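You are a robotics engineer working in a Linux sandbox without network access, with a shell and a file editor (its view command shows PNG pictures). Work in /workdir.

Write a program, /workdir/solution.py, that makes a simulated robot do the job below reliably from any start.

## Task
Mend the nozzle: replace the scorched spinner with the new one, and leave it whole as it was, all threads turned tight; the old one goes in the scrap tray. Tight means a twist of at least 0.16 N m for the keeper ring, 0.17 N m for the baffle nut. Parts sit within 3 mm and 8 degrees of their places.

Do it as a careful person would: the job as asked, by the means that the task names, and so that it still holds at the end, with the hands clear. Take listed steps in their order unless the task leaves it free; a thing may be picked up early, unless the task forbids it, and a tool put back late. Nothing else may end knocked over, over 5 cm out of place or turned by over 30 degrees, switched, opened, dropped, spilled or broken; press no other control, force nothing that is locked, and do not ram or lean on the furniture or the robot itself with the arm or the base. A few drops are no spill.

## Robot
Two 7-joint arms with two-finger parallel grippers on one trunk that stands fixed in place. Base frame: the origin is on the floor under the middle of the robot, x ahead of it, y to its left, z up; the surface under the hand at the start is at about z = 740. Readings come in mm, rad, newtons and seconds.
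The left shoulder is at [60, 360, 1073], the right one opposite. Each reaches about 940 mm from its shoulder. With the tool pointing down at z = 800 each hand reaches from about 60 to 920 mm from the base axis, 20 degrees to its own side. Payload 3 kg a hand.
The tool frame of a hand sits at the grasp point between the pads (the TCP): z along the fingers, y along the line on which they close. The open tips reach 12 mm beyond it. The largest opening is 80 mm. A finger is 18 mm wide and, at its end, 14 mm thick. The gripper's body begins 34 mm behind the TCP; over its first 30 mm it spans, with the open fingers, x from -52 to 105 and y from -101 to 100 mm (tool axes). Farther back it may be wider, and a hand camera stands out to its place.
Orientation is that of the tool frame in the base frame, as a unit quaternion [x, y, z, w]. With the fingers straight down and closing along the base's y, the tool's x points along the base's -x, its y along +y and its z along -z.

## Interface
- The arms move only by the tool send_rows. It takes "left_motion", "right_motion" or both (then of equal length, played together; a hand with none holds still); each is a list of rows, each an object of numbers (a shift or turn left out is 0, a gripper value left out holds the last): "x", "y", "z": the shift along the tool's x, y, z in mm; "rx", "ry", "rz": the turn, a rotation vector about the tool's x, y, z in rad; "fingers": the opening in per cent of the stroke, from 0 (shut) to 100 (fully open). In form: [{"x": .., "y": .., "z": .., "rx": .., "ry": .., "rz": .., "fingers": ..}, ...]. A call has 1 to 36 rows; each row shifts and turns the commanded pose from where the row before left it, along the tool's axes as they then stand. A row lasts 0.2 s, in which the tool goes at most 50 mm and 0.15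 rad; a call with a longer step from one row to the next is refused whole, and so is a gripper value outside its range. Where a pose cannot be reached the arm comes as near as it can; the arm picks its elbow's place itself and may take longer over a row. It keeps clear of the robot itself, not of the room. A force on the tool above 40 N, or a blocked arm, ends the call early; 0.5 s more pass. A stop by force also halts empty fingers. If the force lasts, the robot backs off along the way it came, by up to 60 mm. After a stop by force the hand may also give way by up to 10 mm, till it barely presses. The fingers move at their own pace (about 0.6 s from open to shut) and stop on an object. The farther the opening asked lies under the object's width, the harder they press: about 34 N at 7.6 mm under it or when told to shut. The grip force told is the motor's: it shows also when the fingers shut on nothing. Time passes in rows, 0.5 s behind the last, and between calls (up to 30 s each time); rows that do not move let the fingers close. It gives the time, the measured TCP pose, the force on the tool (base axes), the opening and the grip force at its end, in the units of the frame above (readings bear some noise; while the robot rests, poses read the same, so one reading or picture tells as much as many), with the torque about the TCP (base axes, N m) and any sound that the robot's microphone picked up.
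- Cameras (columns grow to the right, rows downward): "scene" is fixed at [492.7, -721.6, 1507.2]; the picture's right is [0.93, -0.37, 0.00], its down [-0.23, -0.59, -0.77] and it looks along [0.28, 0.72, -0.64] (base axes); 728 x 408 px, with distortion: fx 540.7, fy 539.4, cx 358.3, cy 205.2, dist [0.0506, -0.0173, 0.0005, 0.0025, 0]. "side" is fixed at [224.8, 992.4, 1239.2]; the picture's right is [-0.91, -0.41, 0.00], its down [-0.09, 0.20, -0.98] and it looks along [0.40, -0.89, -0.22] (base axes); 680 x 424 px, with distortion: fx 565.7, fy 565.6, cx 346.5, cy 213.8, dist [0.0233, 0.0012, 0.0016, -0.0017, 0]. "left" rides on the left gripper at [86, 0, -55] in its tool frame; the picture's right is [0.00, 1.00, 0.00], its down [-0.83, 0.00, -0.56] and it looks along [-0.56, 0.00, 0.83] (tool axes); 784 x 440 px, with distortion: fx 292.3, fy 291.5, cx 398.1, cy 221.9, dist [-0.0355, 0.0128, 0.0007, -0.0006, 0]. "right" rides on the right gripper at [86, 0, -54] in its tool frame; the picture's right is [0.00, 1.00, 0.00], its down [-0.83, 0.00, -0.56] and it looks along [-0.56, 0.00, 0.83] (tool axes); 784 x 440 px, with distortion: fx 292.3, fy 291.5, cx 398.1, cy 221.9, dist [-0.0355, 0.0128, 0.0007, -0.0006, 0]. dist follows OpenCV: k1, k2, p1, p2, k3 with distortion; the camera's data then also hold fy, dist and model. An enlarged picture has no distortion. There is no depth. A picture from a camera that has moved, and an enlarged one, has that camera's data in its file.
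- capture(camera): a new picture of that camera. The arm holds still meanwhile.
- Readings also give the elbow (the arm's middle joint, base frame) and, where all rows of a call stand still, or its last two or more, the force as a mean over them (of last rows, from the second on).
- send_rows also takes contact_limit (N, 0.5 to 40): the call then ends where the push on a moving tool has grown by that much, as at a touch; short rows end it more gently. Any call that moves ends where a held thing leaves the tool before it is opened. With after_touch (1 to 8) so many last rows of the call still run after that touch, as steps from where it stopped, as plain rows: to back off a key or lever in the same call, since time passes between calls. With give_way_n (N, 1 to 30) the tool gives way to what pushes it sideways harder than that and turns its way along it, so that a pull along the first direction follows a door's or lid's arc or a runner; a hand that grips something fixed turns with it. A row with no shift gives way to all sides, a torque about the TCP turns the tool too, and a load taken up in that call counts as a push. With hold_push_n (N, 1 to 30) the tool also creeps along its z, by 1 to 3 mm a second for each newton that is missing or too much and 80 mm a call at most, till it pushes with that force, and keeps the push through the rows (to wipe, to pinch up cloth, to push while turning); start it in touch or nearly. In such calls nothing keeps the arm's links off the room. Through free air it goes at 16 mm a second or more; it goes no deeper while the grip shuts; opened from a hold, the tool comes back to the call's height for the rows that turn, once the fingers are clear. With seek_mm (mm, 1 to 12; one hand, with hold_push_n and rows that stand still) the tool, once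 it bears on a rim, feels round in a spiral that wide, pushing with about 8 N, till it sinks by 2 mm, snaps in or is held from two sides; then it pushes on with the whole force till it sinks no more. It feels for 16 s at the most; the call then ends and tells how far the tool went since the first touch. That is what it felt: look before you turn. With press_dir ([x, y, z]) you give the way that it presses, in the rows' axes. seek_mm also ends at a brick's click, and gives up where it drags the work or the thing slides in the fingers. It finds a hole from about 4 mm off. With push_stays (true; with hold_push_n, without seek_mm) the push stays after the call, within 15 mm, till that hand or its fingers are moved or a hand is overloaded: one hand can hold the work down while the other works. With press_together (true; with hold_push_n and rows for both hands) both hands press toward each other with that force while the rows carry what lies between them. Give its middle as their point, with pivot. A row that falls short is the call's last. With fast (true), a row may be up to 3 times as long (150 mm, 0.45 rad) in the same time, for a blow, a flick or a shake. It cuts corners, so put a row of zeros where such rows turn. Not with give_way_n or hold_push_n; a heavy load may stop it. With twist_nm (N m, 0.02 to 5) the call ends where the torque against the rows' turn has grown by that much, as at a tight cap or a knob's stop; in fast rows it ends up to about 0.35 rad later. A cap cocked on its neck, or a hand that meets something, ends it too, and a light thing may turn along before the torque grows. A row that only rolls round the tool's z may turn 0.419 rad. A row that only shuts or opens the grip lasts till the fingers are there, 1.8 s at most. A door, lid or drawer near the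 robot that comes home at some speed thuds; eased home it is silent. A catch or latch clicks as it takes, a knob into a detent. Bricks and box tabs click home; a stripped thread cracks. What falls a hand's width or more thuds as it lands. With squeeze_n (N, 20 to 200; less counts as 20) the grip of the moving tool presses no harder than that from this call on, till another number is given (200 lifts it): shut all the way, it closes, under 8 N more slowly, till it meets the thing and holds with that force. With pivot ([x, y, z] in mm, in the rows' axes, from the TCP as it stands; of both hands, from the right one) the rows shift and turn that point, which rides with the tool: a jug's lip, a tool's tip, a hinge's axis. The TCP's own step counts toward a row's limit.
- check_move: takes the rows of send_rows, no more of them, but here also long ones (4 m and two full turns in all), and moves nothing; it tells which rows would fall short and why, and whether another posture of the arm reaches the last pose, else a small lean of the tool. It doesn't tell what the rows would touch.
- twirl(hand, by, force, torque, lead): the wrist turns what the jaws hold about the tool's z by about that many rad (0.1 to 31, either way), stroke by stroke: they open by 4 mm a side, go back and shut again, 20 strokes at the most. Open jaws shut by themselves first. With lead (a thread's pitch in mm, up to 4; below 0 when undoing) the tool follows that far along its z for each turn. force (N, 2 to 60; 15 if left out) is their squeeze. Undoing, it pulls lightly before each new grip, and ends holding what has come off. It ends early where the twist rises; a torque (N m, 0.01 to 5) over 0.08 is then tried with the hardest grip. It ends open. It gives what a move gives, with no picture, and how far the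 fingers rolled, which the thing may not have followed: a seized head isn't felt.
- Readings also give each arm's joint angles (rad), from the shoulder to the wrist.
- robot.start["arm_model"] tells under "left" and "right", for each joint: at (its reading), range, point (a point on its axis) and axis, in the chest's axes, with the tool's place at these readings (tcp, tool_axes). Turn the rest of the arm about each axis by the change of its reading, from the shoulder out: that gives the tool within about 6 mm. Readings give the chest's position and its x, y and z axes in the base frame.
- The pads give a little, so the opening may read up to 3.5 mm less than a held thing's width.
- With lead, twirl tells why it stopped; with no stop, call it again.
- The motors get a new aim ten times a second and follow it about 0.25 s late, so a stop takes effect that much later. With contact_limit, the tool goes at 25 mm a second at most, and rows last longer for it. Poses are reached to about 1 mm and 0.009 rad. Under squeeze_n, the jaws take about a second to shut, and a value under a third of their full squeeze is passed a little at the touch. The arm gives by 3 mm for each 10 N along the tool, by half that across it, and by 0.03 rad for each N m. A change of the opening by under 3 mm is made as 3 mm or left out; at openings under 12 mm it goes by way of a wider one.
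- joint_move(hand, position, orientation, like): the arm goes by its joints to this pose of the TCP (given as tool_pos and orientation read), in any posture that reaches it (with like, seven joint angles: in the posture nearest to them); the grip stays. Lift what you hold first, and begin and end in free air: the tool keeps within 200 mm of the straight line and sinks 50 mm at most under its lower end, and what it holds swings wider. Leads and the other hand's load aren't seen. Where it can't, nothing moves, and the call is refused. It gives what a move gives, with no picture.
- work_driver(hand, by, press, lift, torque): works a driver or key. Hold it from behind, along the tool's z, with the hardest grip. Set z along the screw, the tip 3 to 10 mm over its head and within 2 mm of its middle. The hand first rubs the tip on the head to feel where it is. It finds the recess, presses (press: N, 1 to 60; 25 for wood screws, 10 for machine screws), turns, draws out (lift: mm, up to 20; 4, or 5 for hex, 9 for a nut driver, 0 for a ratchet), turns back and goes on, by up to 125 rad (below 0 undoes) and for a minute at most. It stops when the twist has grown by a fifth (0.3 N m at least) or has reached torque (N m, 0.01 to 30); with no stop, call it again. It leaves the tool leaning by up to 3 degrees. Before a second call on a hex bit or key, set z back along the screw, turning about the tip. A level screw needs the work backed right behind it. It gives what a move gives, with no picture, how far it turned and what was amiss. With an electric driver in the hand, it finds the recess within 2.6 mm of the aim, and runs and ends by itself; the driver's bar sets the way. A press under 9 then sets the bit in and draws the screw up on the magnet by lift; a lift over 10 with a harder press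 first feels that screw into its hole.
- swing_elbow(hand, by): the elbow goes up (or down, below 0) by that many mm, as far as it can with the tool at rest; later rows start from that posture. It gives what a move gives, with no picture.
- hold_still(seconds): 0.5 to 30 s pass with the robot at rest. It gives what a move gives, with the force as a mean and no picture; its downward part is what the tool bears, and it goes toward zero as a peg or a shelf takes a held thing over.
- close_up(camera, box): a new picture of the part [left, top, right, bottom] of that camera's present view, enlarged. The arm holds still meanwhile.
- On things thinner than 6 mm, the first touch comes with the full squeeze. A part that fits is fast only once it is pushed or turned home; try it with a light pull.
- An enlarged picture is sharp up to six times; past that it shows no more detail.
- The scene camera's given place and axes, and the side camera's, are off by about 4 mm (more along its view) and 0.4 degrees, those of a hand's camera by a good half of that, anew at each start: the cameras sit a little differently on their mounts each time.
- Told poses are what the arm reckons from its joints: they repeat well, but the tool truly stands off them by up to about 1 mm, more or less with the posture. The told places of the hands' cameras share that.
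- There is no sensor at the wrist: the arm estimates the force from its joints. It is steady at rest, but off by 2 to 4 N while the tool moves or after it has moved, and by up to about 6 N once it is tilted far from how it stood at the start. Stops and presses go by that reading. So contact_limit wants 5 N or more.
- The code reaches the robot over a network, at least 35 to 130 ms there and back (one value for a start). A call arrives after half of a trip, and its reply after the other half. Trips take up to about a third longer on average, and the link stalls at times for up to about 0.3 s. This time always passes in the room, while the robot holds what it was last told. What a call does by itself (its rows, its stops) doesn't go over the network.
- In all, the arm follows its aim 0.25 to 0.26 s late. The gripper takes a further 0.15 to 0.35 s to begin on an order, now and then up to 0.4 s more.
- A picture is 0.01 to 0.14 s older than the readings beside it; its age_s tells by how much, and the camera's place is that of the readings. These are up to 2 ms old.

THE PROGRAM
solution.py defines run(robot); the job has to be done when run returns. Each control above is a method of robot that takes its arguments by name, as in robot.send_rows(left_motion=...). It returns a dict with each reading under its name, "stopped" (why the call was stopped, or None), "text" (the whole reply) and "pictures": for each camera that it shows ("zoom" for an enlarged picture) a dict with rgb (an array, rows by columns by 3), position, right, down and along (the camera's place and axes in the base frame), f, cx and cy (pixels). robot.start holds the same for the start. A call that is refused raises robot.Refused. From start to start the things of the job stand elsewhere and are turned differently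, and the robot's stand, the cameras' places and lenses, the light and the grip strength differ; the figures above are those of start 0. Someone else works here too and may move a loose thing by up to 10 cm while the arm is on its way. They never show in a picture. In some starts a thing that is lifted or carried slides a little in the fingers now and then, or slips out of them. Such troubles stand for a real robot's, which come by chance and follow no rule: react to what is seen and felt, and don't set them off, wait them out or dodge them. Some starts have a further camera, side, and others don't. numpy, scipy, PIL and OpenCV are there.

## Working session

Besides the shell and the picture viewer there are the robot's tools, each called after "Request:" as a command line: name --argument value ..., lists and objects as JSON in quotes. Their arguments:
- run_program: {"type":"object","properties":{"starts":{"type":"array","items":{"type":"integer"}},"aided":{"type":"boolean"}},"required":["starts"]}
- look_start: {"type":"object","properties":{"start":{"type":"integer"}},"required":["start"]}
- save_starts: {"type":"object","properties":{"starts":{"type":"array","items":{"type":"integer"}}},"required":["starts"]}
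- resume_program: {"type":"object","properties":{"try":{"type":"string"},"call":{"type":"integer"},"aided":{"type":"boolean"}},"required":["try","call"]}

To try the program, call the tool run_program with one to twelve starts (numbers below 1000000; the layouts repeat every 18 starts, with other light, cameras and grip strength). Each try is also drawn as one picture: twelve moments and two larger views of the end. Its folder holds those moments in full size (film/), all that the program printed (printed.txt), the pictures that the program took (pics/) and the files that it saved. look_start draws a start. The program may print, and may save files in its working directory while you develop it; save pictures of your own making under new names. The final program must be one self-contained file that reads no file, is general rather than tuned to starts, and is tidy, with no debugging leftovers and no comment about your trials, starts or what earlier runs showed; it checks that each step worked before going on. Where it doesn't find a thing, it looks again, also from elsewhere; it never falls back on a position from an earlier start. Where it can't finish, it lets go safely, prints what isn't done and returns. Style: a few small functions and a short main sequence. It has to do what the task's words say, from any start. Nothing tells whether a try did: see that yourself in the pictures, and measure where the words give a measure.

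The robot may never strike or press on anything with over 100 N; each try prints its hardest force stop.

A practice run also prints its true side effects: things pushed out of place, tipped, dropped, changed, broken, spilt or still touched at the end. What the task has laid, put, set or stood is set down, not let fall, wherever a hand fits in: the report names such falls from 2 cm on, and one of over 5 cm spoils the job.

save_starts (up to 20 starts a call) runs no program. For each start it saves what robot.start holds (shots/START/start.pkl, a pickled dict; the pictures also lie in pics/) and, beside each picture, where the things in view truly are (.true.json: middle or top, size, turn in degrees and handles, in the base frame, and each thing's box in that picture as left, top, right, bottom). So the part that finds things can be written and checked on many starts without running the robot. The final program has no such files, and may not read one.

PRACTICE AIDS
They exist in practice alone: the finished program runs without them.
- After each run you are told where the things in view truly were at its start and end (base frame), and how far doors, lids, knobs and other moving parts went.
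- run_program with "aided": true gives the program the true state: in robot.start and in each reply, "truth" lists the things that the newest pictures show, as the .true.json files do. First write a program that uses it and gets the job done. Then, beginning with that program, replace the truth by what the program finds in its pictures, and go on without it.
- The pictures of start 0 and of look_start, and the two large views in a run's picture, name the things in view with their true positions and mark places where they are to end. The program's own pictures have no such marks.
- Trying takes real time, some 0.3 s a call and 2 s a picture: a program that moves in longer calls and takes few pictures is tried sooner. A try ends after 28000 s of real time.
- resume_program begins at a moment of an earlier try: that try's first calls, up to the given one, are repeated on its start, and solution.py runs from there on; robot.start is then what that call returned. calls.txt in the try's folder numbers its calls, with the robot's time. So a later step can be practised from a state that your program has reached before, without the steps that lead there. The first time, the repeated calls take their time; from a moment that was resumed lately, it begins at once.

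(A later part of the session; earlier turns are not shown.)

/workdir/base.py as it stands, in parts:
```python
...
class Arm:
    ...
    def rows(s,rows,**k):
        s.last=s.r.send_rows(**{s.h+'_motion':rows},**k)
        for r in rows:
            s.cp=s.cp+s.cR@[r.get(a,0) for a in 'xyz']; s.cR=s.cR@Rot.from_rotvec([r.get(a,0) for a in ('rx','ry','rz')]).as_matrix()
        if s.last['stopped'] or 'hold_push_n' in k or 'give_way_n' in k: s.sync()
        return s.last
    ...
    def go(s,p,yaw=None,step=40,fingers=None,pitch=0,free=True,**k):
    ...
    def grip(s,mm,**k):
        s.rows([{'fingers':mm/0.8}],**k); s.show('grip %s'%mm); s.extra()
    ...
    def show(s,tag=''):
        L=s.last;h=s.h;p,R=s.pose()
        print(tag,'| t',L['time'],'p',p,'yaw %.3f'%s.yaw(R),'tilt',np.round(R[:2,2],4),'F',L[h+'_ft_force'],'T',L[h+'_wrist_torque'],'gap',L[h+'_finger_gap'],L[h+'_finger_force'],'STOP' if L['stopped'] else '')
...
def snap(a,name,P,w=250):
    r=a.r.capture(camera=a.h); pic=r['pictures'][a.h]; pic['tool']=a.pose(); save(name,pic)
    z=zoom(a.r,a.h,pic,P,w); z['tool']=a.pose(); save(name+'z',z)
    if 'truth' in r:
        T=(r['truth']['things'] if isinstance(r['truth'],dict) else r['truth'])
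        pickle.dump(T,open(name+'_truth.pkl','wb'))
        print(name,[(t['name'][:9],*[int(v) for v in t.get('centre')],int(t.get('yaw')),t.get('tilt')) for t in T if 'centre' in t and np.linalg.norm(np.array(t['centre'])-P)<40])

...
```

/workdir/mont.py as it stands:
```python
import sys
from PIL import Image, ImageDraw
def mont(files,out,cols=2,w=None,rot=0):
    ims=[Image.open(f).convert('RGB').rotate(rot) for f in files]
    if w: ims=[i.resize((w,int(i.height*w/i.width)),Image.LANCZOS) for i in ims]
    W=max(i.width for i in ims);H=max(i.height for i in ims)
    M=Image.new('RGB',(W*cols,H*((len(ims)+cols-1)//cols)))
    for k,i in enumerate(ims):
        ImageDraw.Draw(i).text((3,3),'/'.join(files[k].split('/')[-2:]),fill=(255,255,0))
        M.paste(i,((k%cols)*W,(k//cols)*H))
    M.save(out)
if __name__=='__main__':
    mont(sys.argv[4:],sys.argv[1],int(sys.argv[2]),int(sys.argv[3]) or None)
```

View /workdir/pics/a.png

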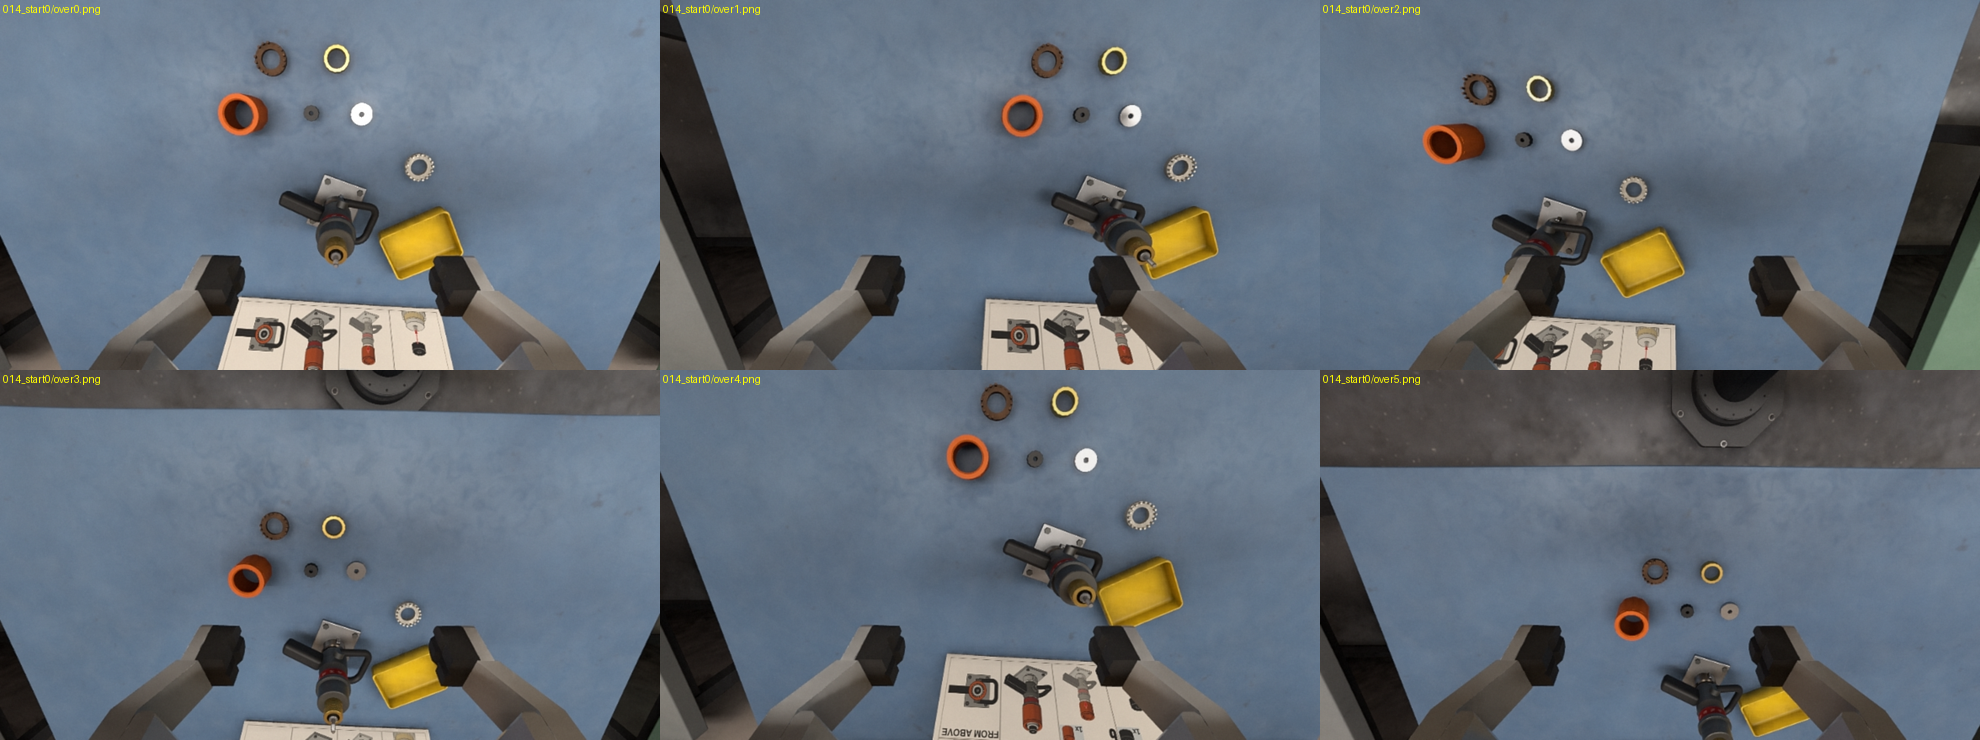

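View /workdir/pics/b.png

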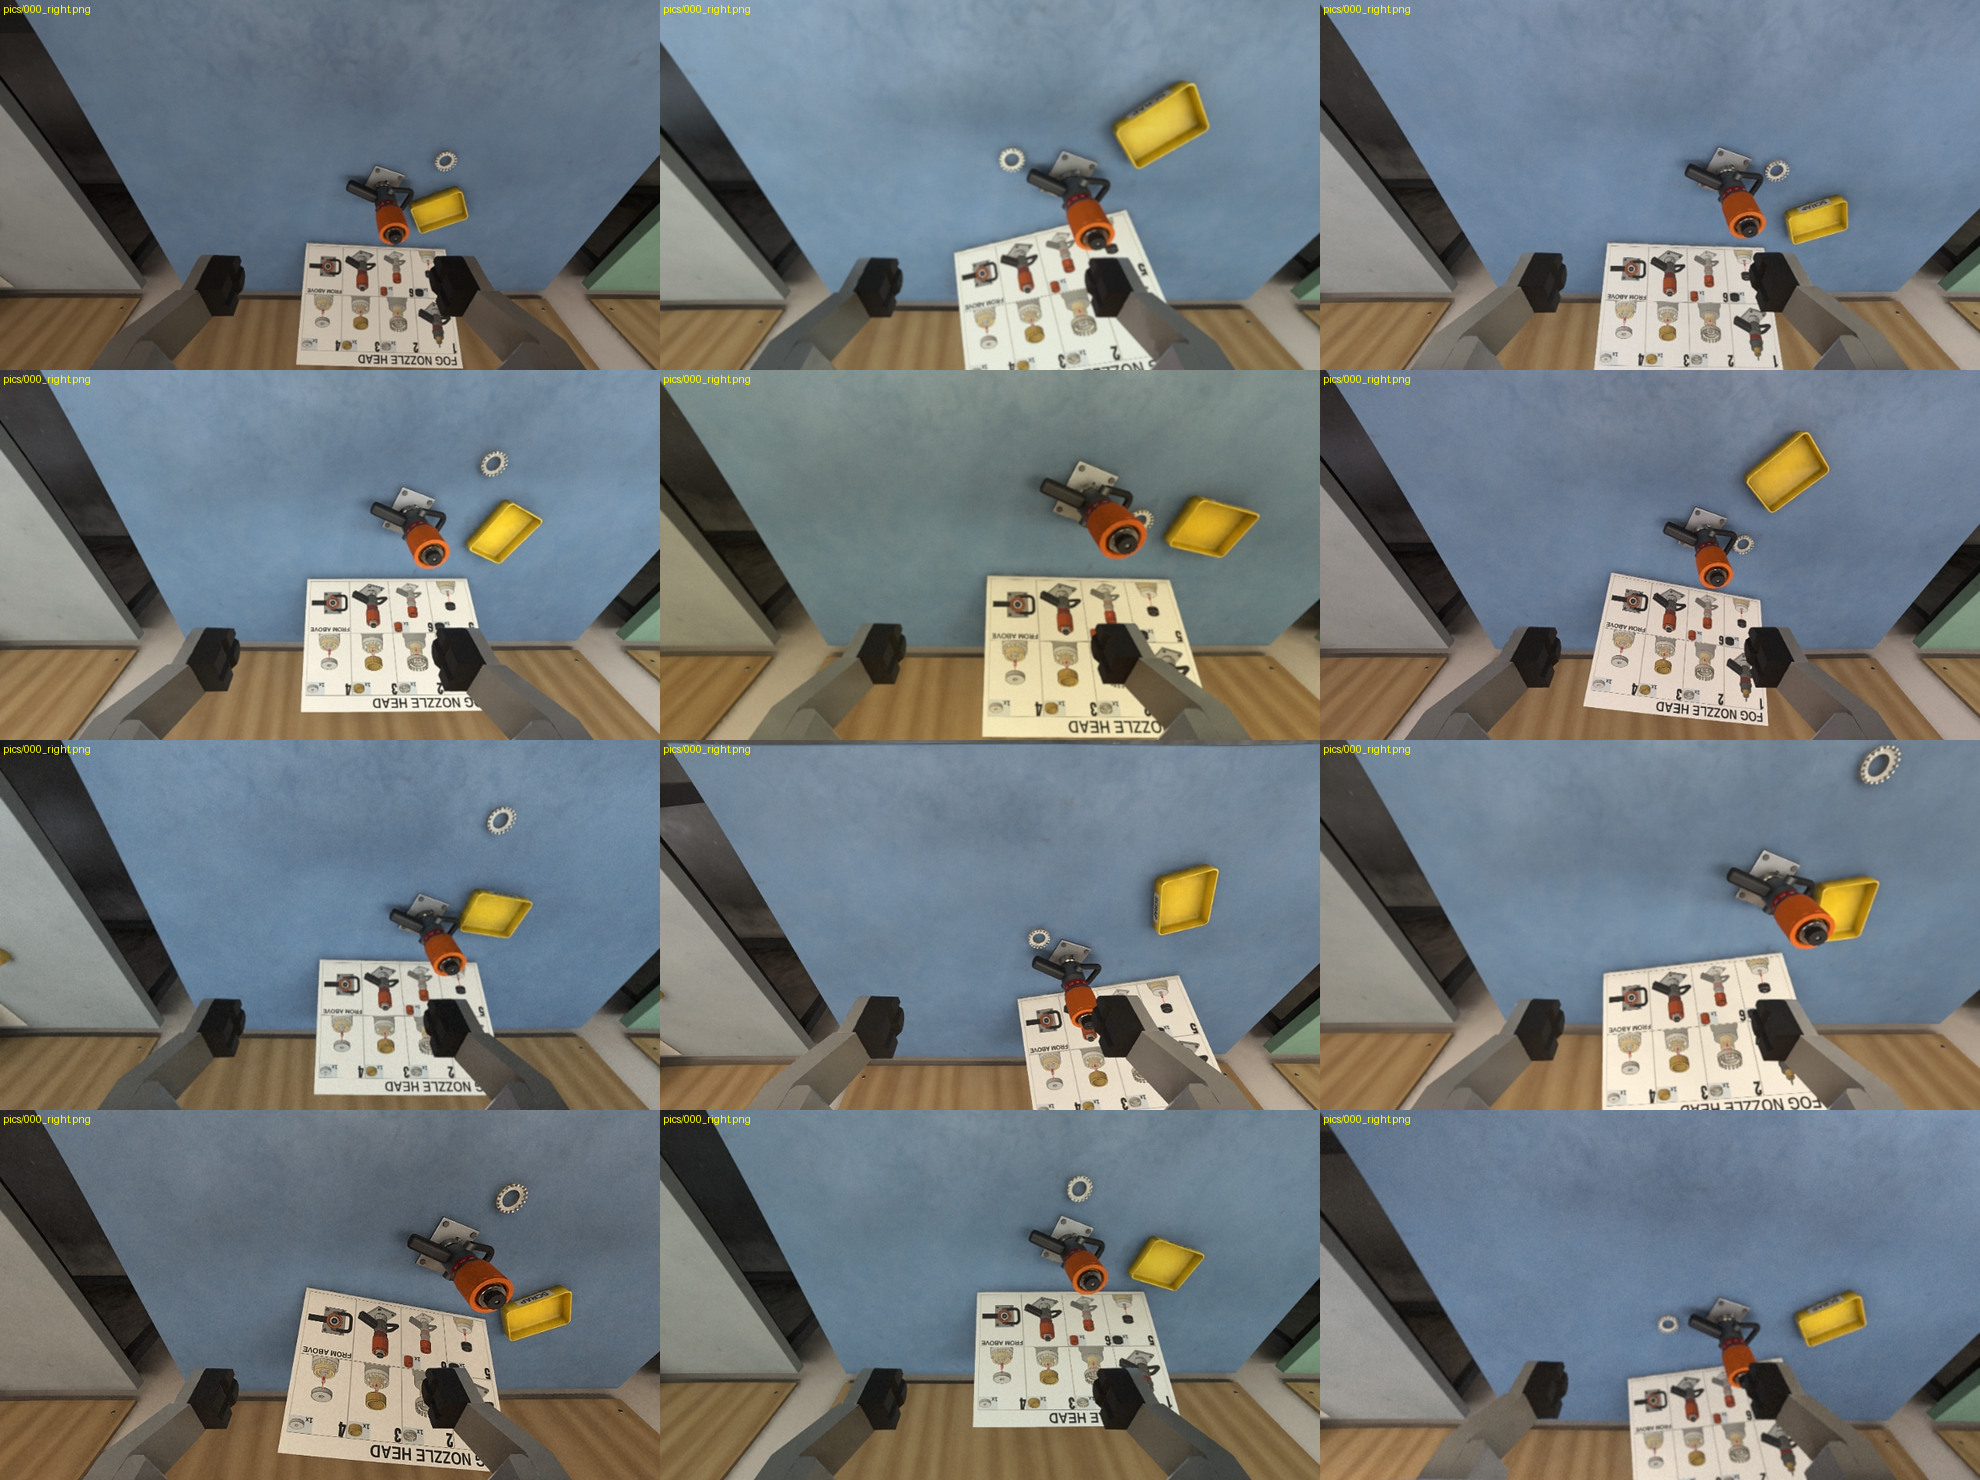

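```bash
cd /workdir && tail -32 runs/009_start0/calls.txt | cut -c1-200; head -5 runs/010_start0/calls.txt | cut -c1-200; tail -30 runs/009_start0/printed.txt | cut -c1-220; ls runs/002_start0 runs/003_start0 | head -80
```

```text
149 620.8 s twirl
150 620.9 s capture
151 621.2 s close_up
152 684.8 s twirl
153 684.9 s capture
154 685.1 s close_up
155 722.6 s twirl
156 722.7 s capture
157 723.0 s close_up
158 725.4 s send_rows
159 728.0 s send_rows
160 730.3 s send_rows
161 730.4 s capture
162 730.7 s close_up
163 731.0 s capture
164 731.8 s send_rows
165 732.8 s send_rows
166 734.6 s send_rows
167 737.0 s send_rows
168 739.0 s send_rows
169 739.9 s send_rows
170 740.0 s capture
171 740.3 s close_up
172 741.6 s send_rows
173 743.1 s send_rows
174 743.2 s capture
175 743.5 s close_up
176 747.0 s send_rows
177 747.1 s capture
178 747.4 s close_up
179 749.1 s send_rows
180 750.7 s send_rows
1 2.8 s send_rows
2 3.7 s send_rows
3 4.7 s send_rows
4 7.2 s send_rows
5 11.0 s send_rows
nut_on [('spinner', 759, -190, 888, -42, 0), ('baffle di', 761, -190, 909, -13, 0), ('keeper ri', 760, -190, 897, -11, 0), ('baffle nu', 761, -190, 928, 165, 1)]
twirl {'by': 31, 'lead': 1.0, 'force': 30, 'torque': 0.25} | t 620.8 p [ 759.9 -189.4  932.6] yaw -1.582 tilt [0.004 0.013] F [2.5, 0.9, 0.5] T [-0.15, 0.37, 0.17] gap 37.6 0.1 
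   >> fingers rolled: 17.279 / strokes: 7
nut_tw0 [('spinner', 759, -190, 888, -42, 0), ('baffle di', 761, -190, 909, -13, 0), ('keeper ri', 760, -190, 897, -11, 0), ('baffle nu', 760, -190, 922, -105, 0)]
twirl {'by': 31, 'lead': 1.0, 'force': 30, 'torque': 0.25} | t 684.8 p [ 759.8 -189.4  930.2] yaw -1.763 tilt [0.021 0.006] F [0.4, 1.2, 1.2] T [-0.12, 0.15, 0.22] gap 37.6 0.1 
   >> fingers rolled: 15.882 / strokes: 6
nut_tw1 [('spinner', 759, -190, 888, -42, 0), ('baffle di', 761, -190, 909, -13, 0), ('keeper ri', 760, -190, 897, -11, 0), ('baffle nu', 760, -190, 920, 64, 0)]
twirl {'by': 31, 'lead': 1.0, 'force': 30, 'torque': 0.25} | t 722.6 p [ 759.3 -189.3  928.3] yaw -0.732 tilt [0.018 0.002] F [0.4, 0.1, -0.6] T [0.07, 0.12, 0.21] gap 37.6 0.1 STOP
   >> fingers rolled: 5.445 / strokes: 4 / stopped: the twist at the wrist rose to the torque asked for
nut_tw2 [('spinner', 759, -190, 888, -42, 0), ('baffle di', 761, -190, 909, -13, 0), ('keeper ri', 760, -190, 897, -11, 0), ('baffle nu', 760, -190, 919, 63, 0)]
go [ 760. -190. 1000.] | t 725.4 p [ 760.4 -189.9 1000.8] yaw -0.732 tilt [0.001 0.002] F [0.9, 2.7, 1.3] T [-0.17, 0.22, 0.14] gap 37.6 0.0 
go [ 600.  -330.  1000.5] | t 728.0 p [ 599.6 -330.1 1000.2] yaw -0.002 tilt [-0.004  0.   ] F [0.5, 0.3, 0.8] T [0.03, 0.23, 0.18] gap 76.6 0.0 
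go [ 600. -330.  821.] | t 730.3 p [ 600.6 -330.1  821.5] yaw -0.002 tilt [ 0.002 -0.004] F [0.1, 1.4, 0.5] T [-0.11, 0.17, 0.06] gap 76.6 0.1 
bump_t [('rubber bu', 601, -331, 767, -20, 0)]
go [ 601. -331.  799.] | t 731.8 p [ 600.8 -330.4  798.9] yaw 0.000 tilt [0.006 0.006] F [0.6, 0.2, 2.6] T [0.05, 0.25, 0.17] gap 76.6 0.1 
go [ 601. -331.  781.] | t 732.8 p [ 600.9 -331.5  780.9] yaw 0.000 tilt [ 0.    -0.004] F [0.6, 0.2, 2.8] T [-0.15, 0.22, 0.15] gap 76.6 0.1 
grip 0 | t 734.6 p [ 601.3 -331.3  782.7] yaw 0.000 tilt [0.002 0.   ] F [-1.7, 0.5, 6.0] T [-0.04, 0.17, 0.12] gap 55.0 34.8 
go [ 601. -331. 1000.] | t 737.0 p [ 600.8 -331.3  999.5] yaw -0.002 tilt [0.002 0.002] F [1.2, 1.3, 0.4] T [-0.06, 0.29, -0.01] gap 32.2 31.9 
go [ 760. -190. 1000.] | t 739.0 p [ 760.3 -189.5  999.3] yaw -0.004 tilt [-0.002  0.   ] F [1.5, -0.6, -0.2] T [0.06, 0.24, 0.16] gap 32.2 31.5 
go [ 760. -190.  975.] | t 739.9 p [ 760.1 -189.6  974.7] yaw -0.004 tilt [-0.002  0.   ] F [0.5, 1.1, 1.5] T [-0.12, 0.26, 0.33] gap 32.2 31.4 
bump_h [('rubber bu', 760, -190, 958, -20, 0)]
go [ 760. -190.  960.] | t 741.6 p [ 760.  -190.6  960.2] yaw -0.004 tilt [-0.002  0.   ] F [1.0, 0.0, 2.0] T [0.11, 0.22, 0.21] gap 32.2 31.4 
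go [ 760. -190.  892.] | t 743.1 p [ 760.2 -190.6  957. ] yaw -0.004 tilt [-0.002  0.   ] F [0.3, 0.2, 2.4] T [-0.05, 0.18, 0.28] gap 32.3 31.6 STOP
   >> stopped in row 4 touch
bump_on [('spinner', 759, -190, 888, -42, 0), ('baffle di', 761, -190, 909, -13, 0), ('keeper ri', 760, -190, 897, -11, 0), ('baffle nu', 760, -190, 919, 63, 0)]
go [ 760. -190.  890.] | t 747.0 p [ 760.3 -190.7  957. ] yaw -0.004 tilt [0.004 0.002] F [2.2, -1.1, 3.9] T [0.14, 0.47, 0.19] gap 32.3 31.5 STOP
   >> stopped in row 14 touch
bump_on2 [('spinner', 759, -190, 888, -42, 0), ('baffle di', 761, -190, 909, -13, 0), ('keeper ri', 760, -190, 897, -11, 0), ('baffle nu', 760, -190, 919, 63, 0)]
grip 80 | t 749.1 p [ 760.2 -190.7  956.5] yaw -0.004 tilt [0.004 0.002] F [2.1, 1.4, 2.3] T [-0.04, 0.44, 0.18] gap 79.9 0.0 
go [ 760. -190. 1000.] | t 750.7 p [ 760.3 -189.9  999.5] yaw -0.004 tilt [-0.006 -0.004] F [1.9, -0.4, 0.7] T [0.15, 0.41, -0.08] gap 79.9 0.1 
runs/002_start0:
c1.pkl
c1.png
c2.pkl
c2.png
c2z.pkl
c2z.png
c3.pkl
c3.png
c3z.pkl
c3z.png
calls.txt
card0.pkl
card0.png
card1.pkl
card1.png
card2.pkl
card2.png
card3.pkl
card3.png
card4.pkl
card4.png
card_scene.pkl
card_scene.png
film
film.png
pics
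printed.txt
solution.py

runs/003_start0:
b0.pkl
b0.png
calls.txt
film
film.png
pics
printed.txt
solution.py
```

```bash
cd /workdir && python3 mont.py pics/a.png 3 660 runs/009_start0/{new_hz,keep_hz,disc_hz,nut_hz,new_on2z,keep_tw1z,nut_tw2z,new_tz,keep_tz,disc_tz,nut_tz,bump_tz}.png
```

```text
(no output)
```

View /workdir/pics/a.png

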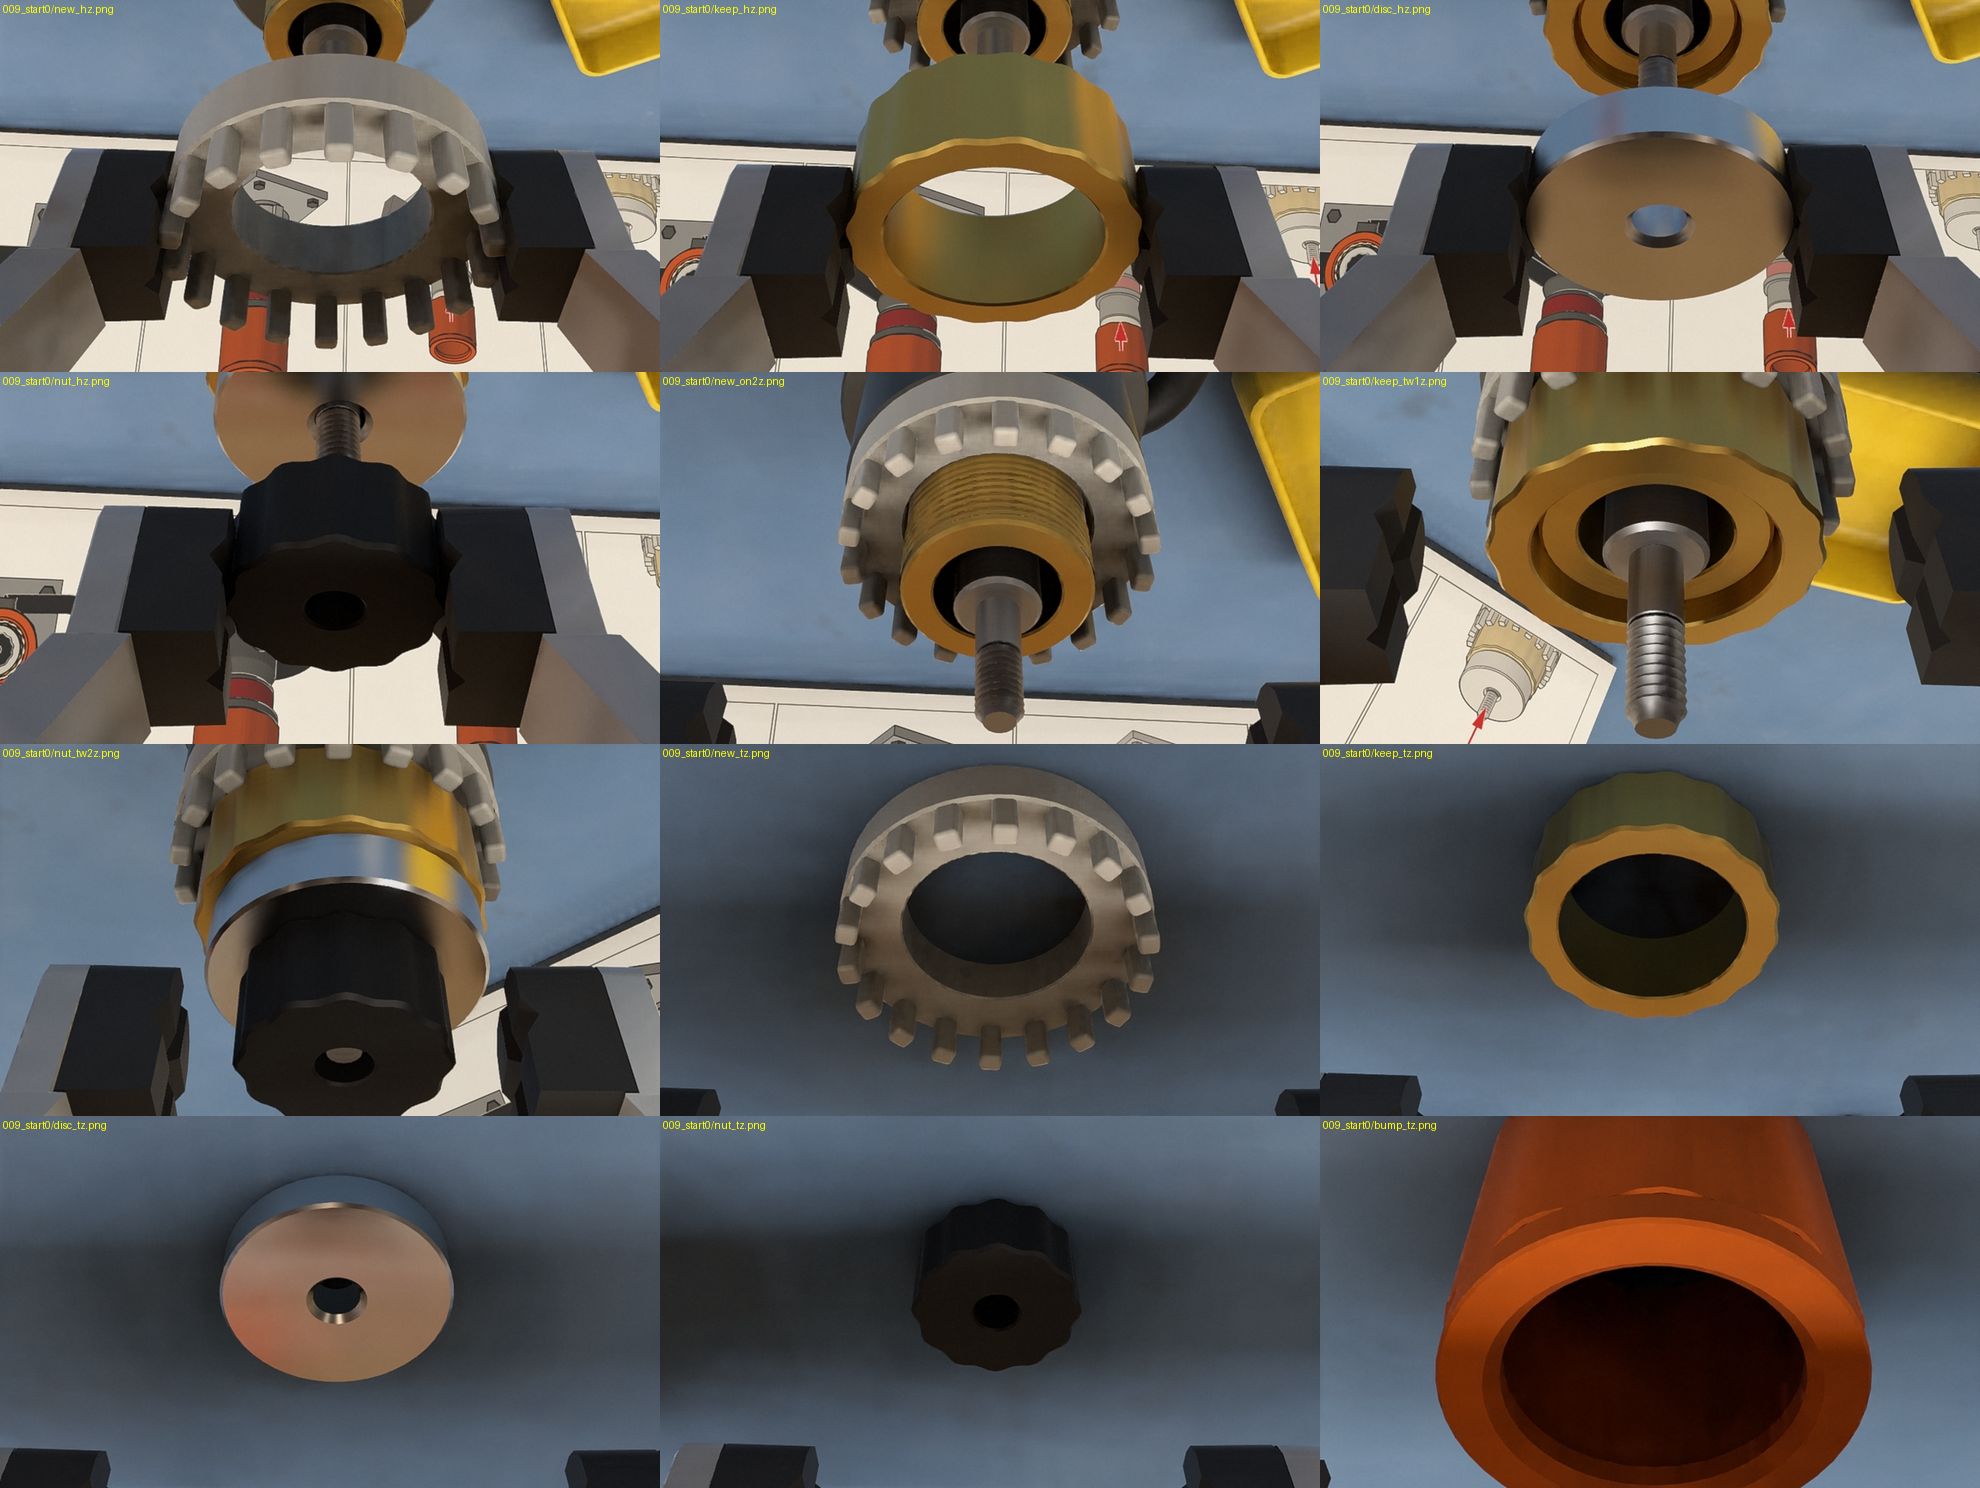

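```bash
cd /workdir && cat > e10.py <<'EOF'

def truth(a,name):
    r=a.r.capture(camera=a.h); T=(r['truth']['things'] if isinstance(r['truth'],dict) else r['truth'])
    return [np.array(t['centre']) for t in T if t['name']==name][0]
def run(robot):
    a=Arm(robot,'right'); a.show('start')
    Z=np.array([0,0,1.]); Y=np.array([0,1.,0]); N=np.array([760,-190,0.]); P=truth(a,'rubber bumper')*[1,1,0]
    a.go(P+1000*Z); a.go(N+1000*Z,fingers=50)
    for yaw,off in [(0,[1.5,1.5,0]),(1.57,[1.5,1.5,0]),(3.14,[-1.5,-1.5,0]),(-1.57,[-1.5,-1.5,0]),(0,[0,-1,0]),(1.57,[0,0,0])]:
        a.go(N+off+945*Z,yaw); a.go(N+off+926*Z,step=10); a.grip(0,squeeze_n=40); a.rows([{}]*3); a.show('held'); a.grip(40); a.go(N+off+945*Z)
    a.go(N+1000*Z,0); a.go(P+1000*Z,fingers=25/.8)
    G=P+25.5*Y
    a.go(G+830*Z); a.go(G+815*Z); snap(a,'w0',P+790*Z,400); a.go(G+794*Z,step=5,contact_limit=6); a.grip(0,squeeze_n=40); snap(a,'w1',P+790*Z,400)
    a.go(G+820*Z,step=5); snap(a,'w2',P+815*Z,400); a.go(G+1010*Z); G=N+25.5*Y; a.go(G+1010*Z); a.go(G+990*Z); snap(a,'w3',N+980*Z,400)
    for z in (975,965,955,948,942):
        a.go(G+z*Z,step=3,contact_limit=8)
        if a.last['stopped']: break
    snap(a,'w4',N+930*Z,400); a.grip(20); snap(a,'w5',N+930*Z,400); a.go(G+980*Z); a.go(N+980*Z,fingers=100); snap(a,'w6',N+920*Z,400)
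    B=truth(a,'rubber bumper'); print(B)
    a.go(N+(B[2]+27)*Z,step=5); a.grip(56); snap(a,'w7',N+920*Z,400);a.grip(0); snap(a,'w8',N+920*Z,400)
    a.go(N+900*Z,step=1,contact_limit=25); snap(a,'w9',N+910*Z,400); a.grip(80); a.go(N+960*Z); snap(a,'w10',N+910*Z,300)
EOF
cat base.py e10.py > solution.py
```

```text
(no output)
```

Request:
resume_program --try "009_start0" --call 163 --aided true

```text
start 0: the program ran to its end; ended at 839 s after 86 calls; force stops 0; side effects: none; picture: runs/015_start0/film.png
truly, at the start (base frame, mm): spinner middle [686.0, -49.0, 748.0], turned -42.0 degrees; baffle disc middle [760.0, -190.0, 909.0], turned -20.0 degrees; keeper ring middle [760.0, -190.0, 897.0], turned -20.0 degrees; baffle nut middle [760.0, -190.0, 919.0], turned -20.0 degrees; rubber bumper middle [760.0, -190.0, 883.0], turned -20.0 degrees; scrap top [828.0, -35.0, 744.0], turned 116.0 degrees
truly, at the end (base frame, mm): spinner middle [760.0, -190.0, 888.0], turned -41.0 degrees; baffle disc middle [761.0, -190.0, 909.0], turned -13.0 degrees; keeper ring middle [760.0, -190.0, 897.0], turned -11.0 degrees; baffle nut middle [760.0, -190.0, 919.0], turned 63.0 degrees; rubber bumper middle [760.0, -190.0, 883.0], turned -11.0 degrees; scorched spinner middle [520.0, -291.0, 748.0], turned -17.0 degrees; scrap top [828.0, -35.0, 744.0], turned 116.0 degrees; scrap tray middle [828.0, -35.0, 755.0], turned 116.0 degrees; leaflet middle [1074.0, -185.0, 873.0], turned -94.0 degrees
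3, 0), ('keeper ri', 760, -190, 897, -11, 0), ('baffle nu', 760, -190, 919, 63, 0), ('rubber bu', 760, -189, 916, -20, 2)]
grip 20 | t 821.1 p [ 759.8 -164.1  941.7] yaw -0.002 tilt [-0.006  0.004] F [1.3, 0.4, 1.4] T [-0.03, 0.27, 0.27] gap 20.1 0.1 
w5 [('baffle di', 761, -190, 909, -13, 0), ('keeper ri', 760, -190, 897, -11, 0), ('baffle nu', 760, -190, 919, 63, 0)]
go [ 760.  -164.5  980. ] | t 822.4 p [ 759.8 -164.2  979.8] yaw -0.002 tilt [-0.006  0.004] F [0.5, 1.3, -0.7] T [-0.1, 0.19, 0.22] gap 20.1 0.0 
go [ 760. -190.  980.] | t 823.8 p [ 759.9 -190.4  980.2] yaw -0.002 tilt [0.002 0.002] F [2.2, -0.8, 1.1] T [0.05, 0.45, 0.17] gap 80.0 0.0 
w6 [('spinner', 760, -189, 888, -42, 0), ('baffle di', 761, -190, 909, -13, 0), ('keeper ri', 760, -190, 897, -11, 0), ('baffle nu', 760, -190, 919, 63, 0), ('rubber bu', 760, -190, 884, -11, 0)]
[ 760. -190.  884.]
go [ 760. -190.  911.] | t 828.0 p [ 760.1 -190.4  911.4] yaw -0.002 tilt [ 0.002 -0.   ] F [1.2, 0.6, 2.1] T [-0.04, 0.19, 0.18] gap 80.0 0.1 
grip 56 | t 829.1 p [ 760.  -190.4  911.4] yaw -0.002 tilt [ 0.002 -0.   ] F [1.4, 0.5, 2.0] T [-0.09, 0.23, 0.22] gap 57.8 5.9 
w7 [('spinner', 760, -190, 888, -41, 0), ('baffle di', 761, -190, 909, -13, 0), ('keeper ri', 760, -190, 897, -11, 0), ('baffle nu', 760, -190, 919, 63, 0), ('rubber bu', 760, -190, 884, -11, 0)]
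grip 0 | t 831.3 p [ 760.  -190.4  911.5] yaw -0.002 tilt [ 0.002 -0.   ] F [1.4, 0.5, 1.9] T [-0.1, 0.23, 0.23] gap 57.2 32.5 
w8 [('spinner', 760, -190, 888, -41, 0), ('baffle di', 761, -190, 909, -13, 0), ('keeper ri', 760, -190, 897, -11, 0), ('baffle nu', 760, -190, 919, 63, 0), ('rubber bu', 760, -190, 884, -11, 0)]
go [ 760. -190.  900.] | t 834.9 p [ 759.7 -189.8  910.1] yaw -0.002 tilt [ 0.004 -0.002] F [-5.7, -2.2, 18.2] T [-0.1, 0.61, 0.23] gap 57.2 32.0 
   >> heard: snap
w9 [('spinner', 760, -190, 888, -41, 0), ('baffle di', 761, -190, 909, -13, 0), ('keeper ri', 760, -190, 897, -11, 0), ('baffle nu', 760, -190, 919, 63, 0), ('rubber bu', 760, -190, 883, -11, 0)]
grip 80 | t 837.2 p [ 760.8 -190.4  910.1] yaw -0.002 tilt [ 0.004 -0.002] F [2.2, -0.4, 2.1] T [0.04, 0.41, 0.29] gap 80.0 0.0 
go [ 760. -190.  960.] | t 838.2 p [ 760.4 -189.8  960.2] yaw -0.002 tilt [ 0.004 -0.002] F [0.8, -0.1, 1.7] T [0.09, 0.2, 0.12] gap 80.0 0.1 
w10 [('spinner', 760, -190, 888, -41, 0), ('baffle di', 761, -190, 909, -13, 0), ('keeper ri', 760, -190, 897, -11, 0), ('baffle nu', 760, -190, 919, 63, 0), ('rubber bu', 760, -190, 883, -11, 0)]
```

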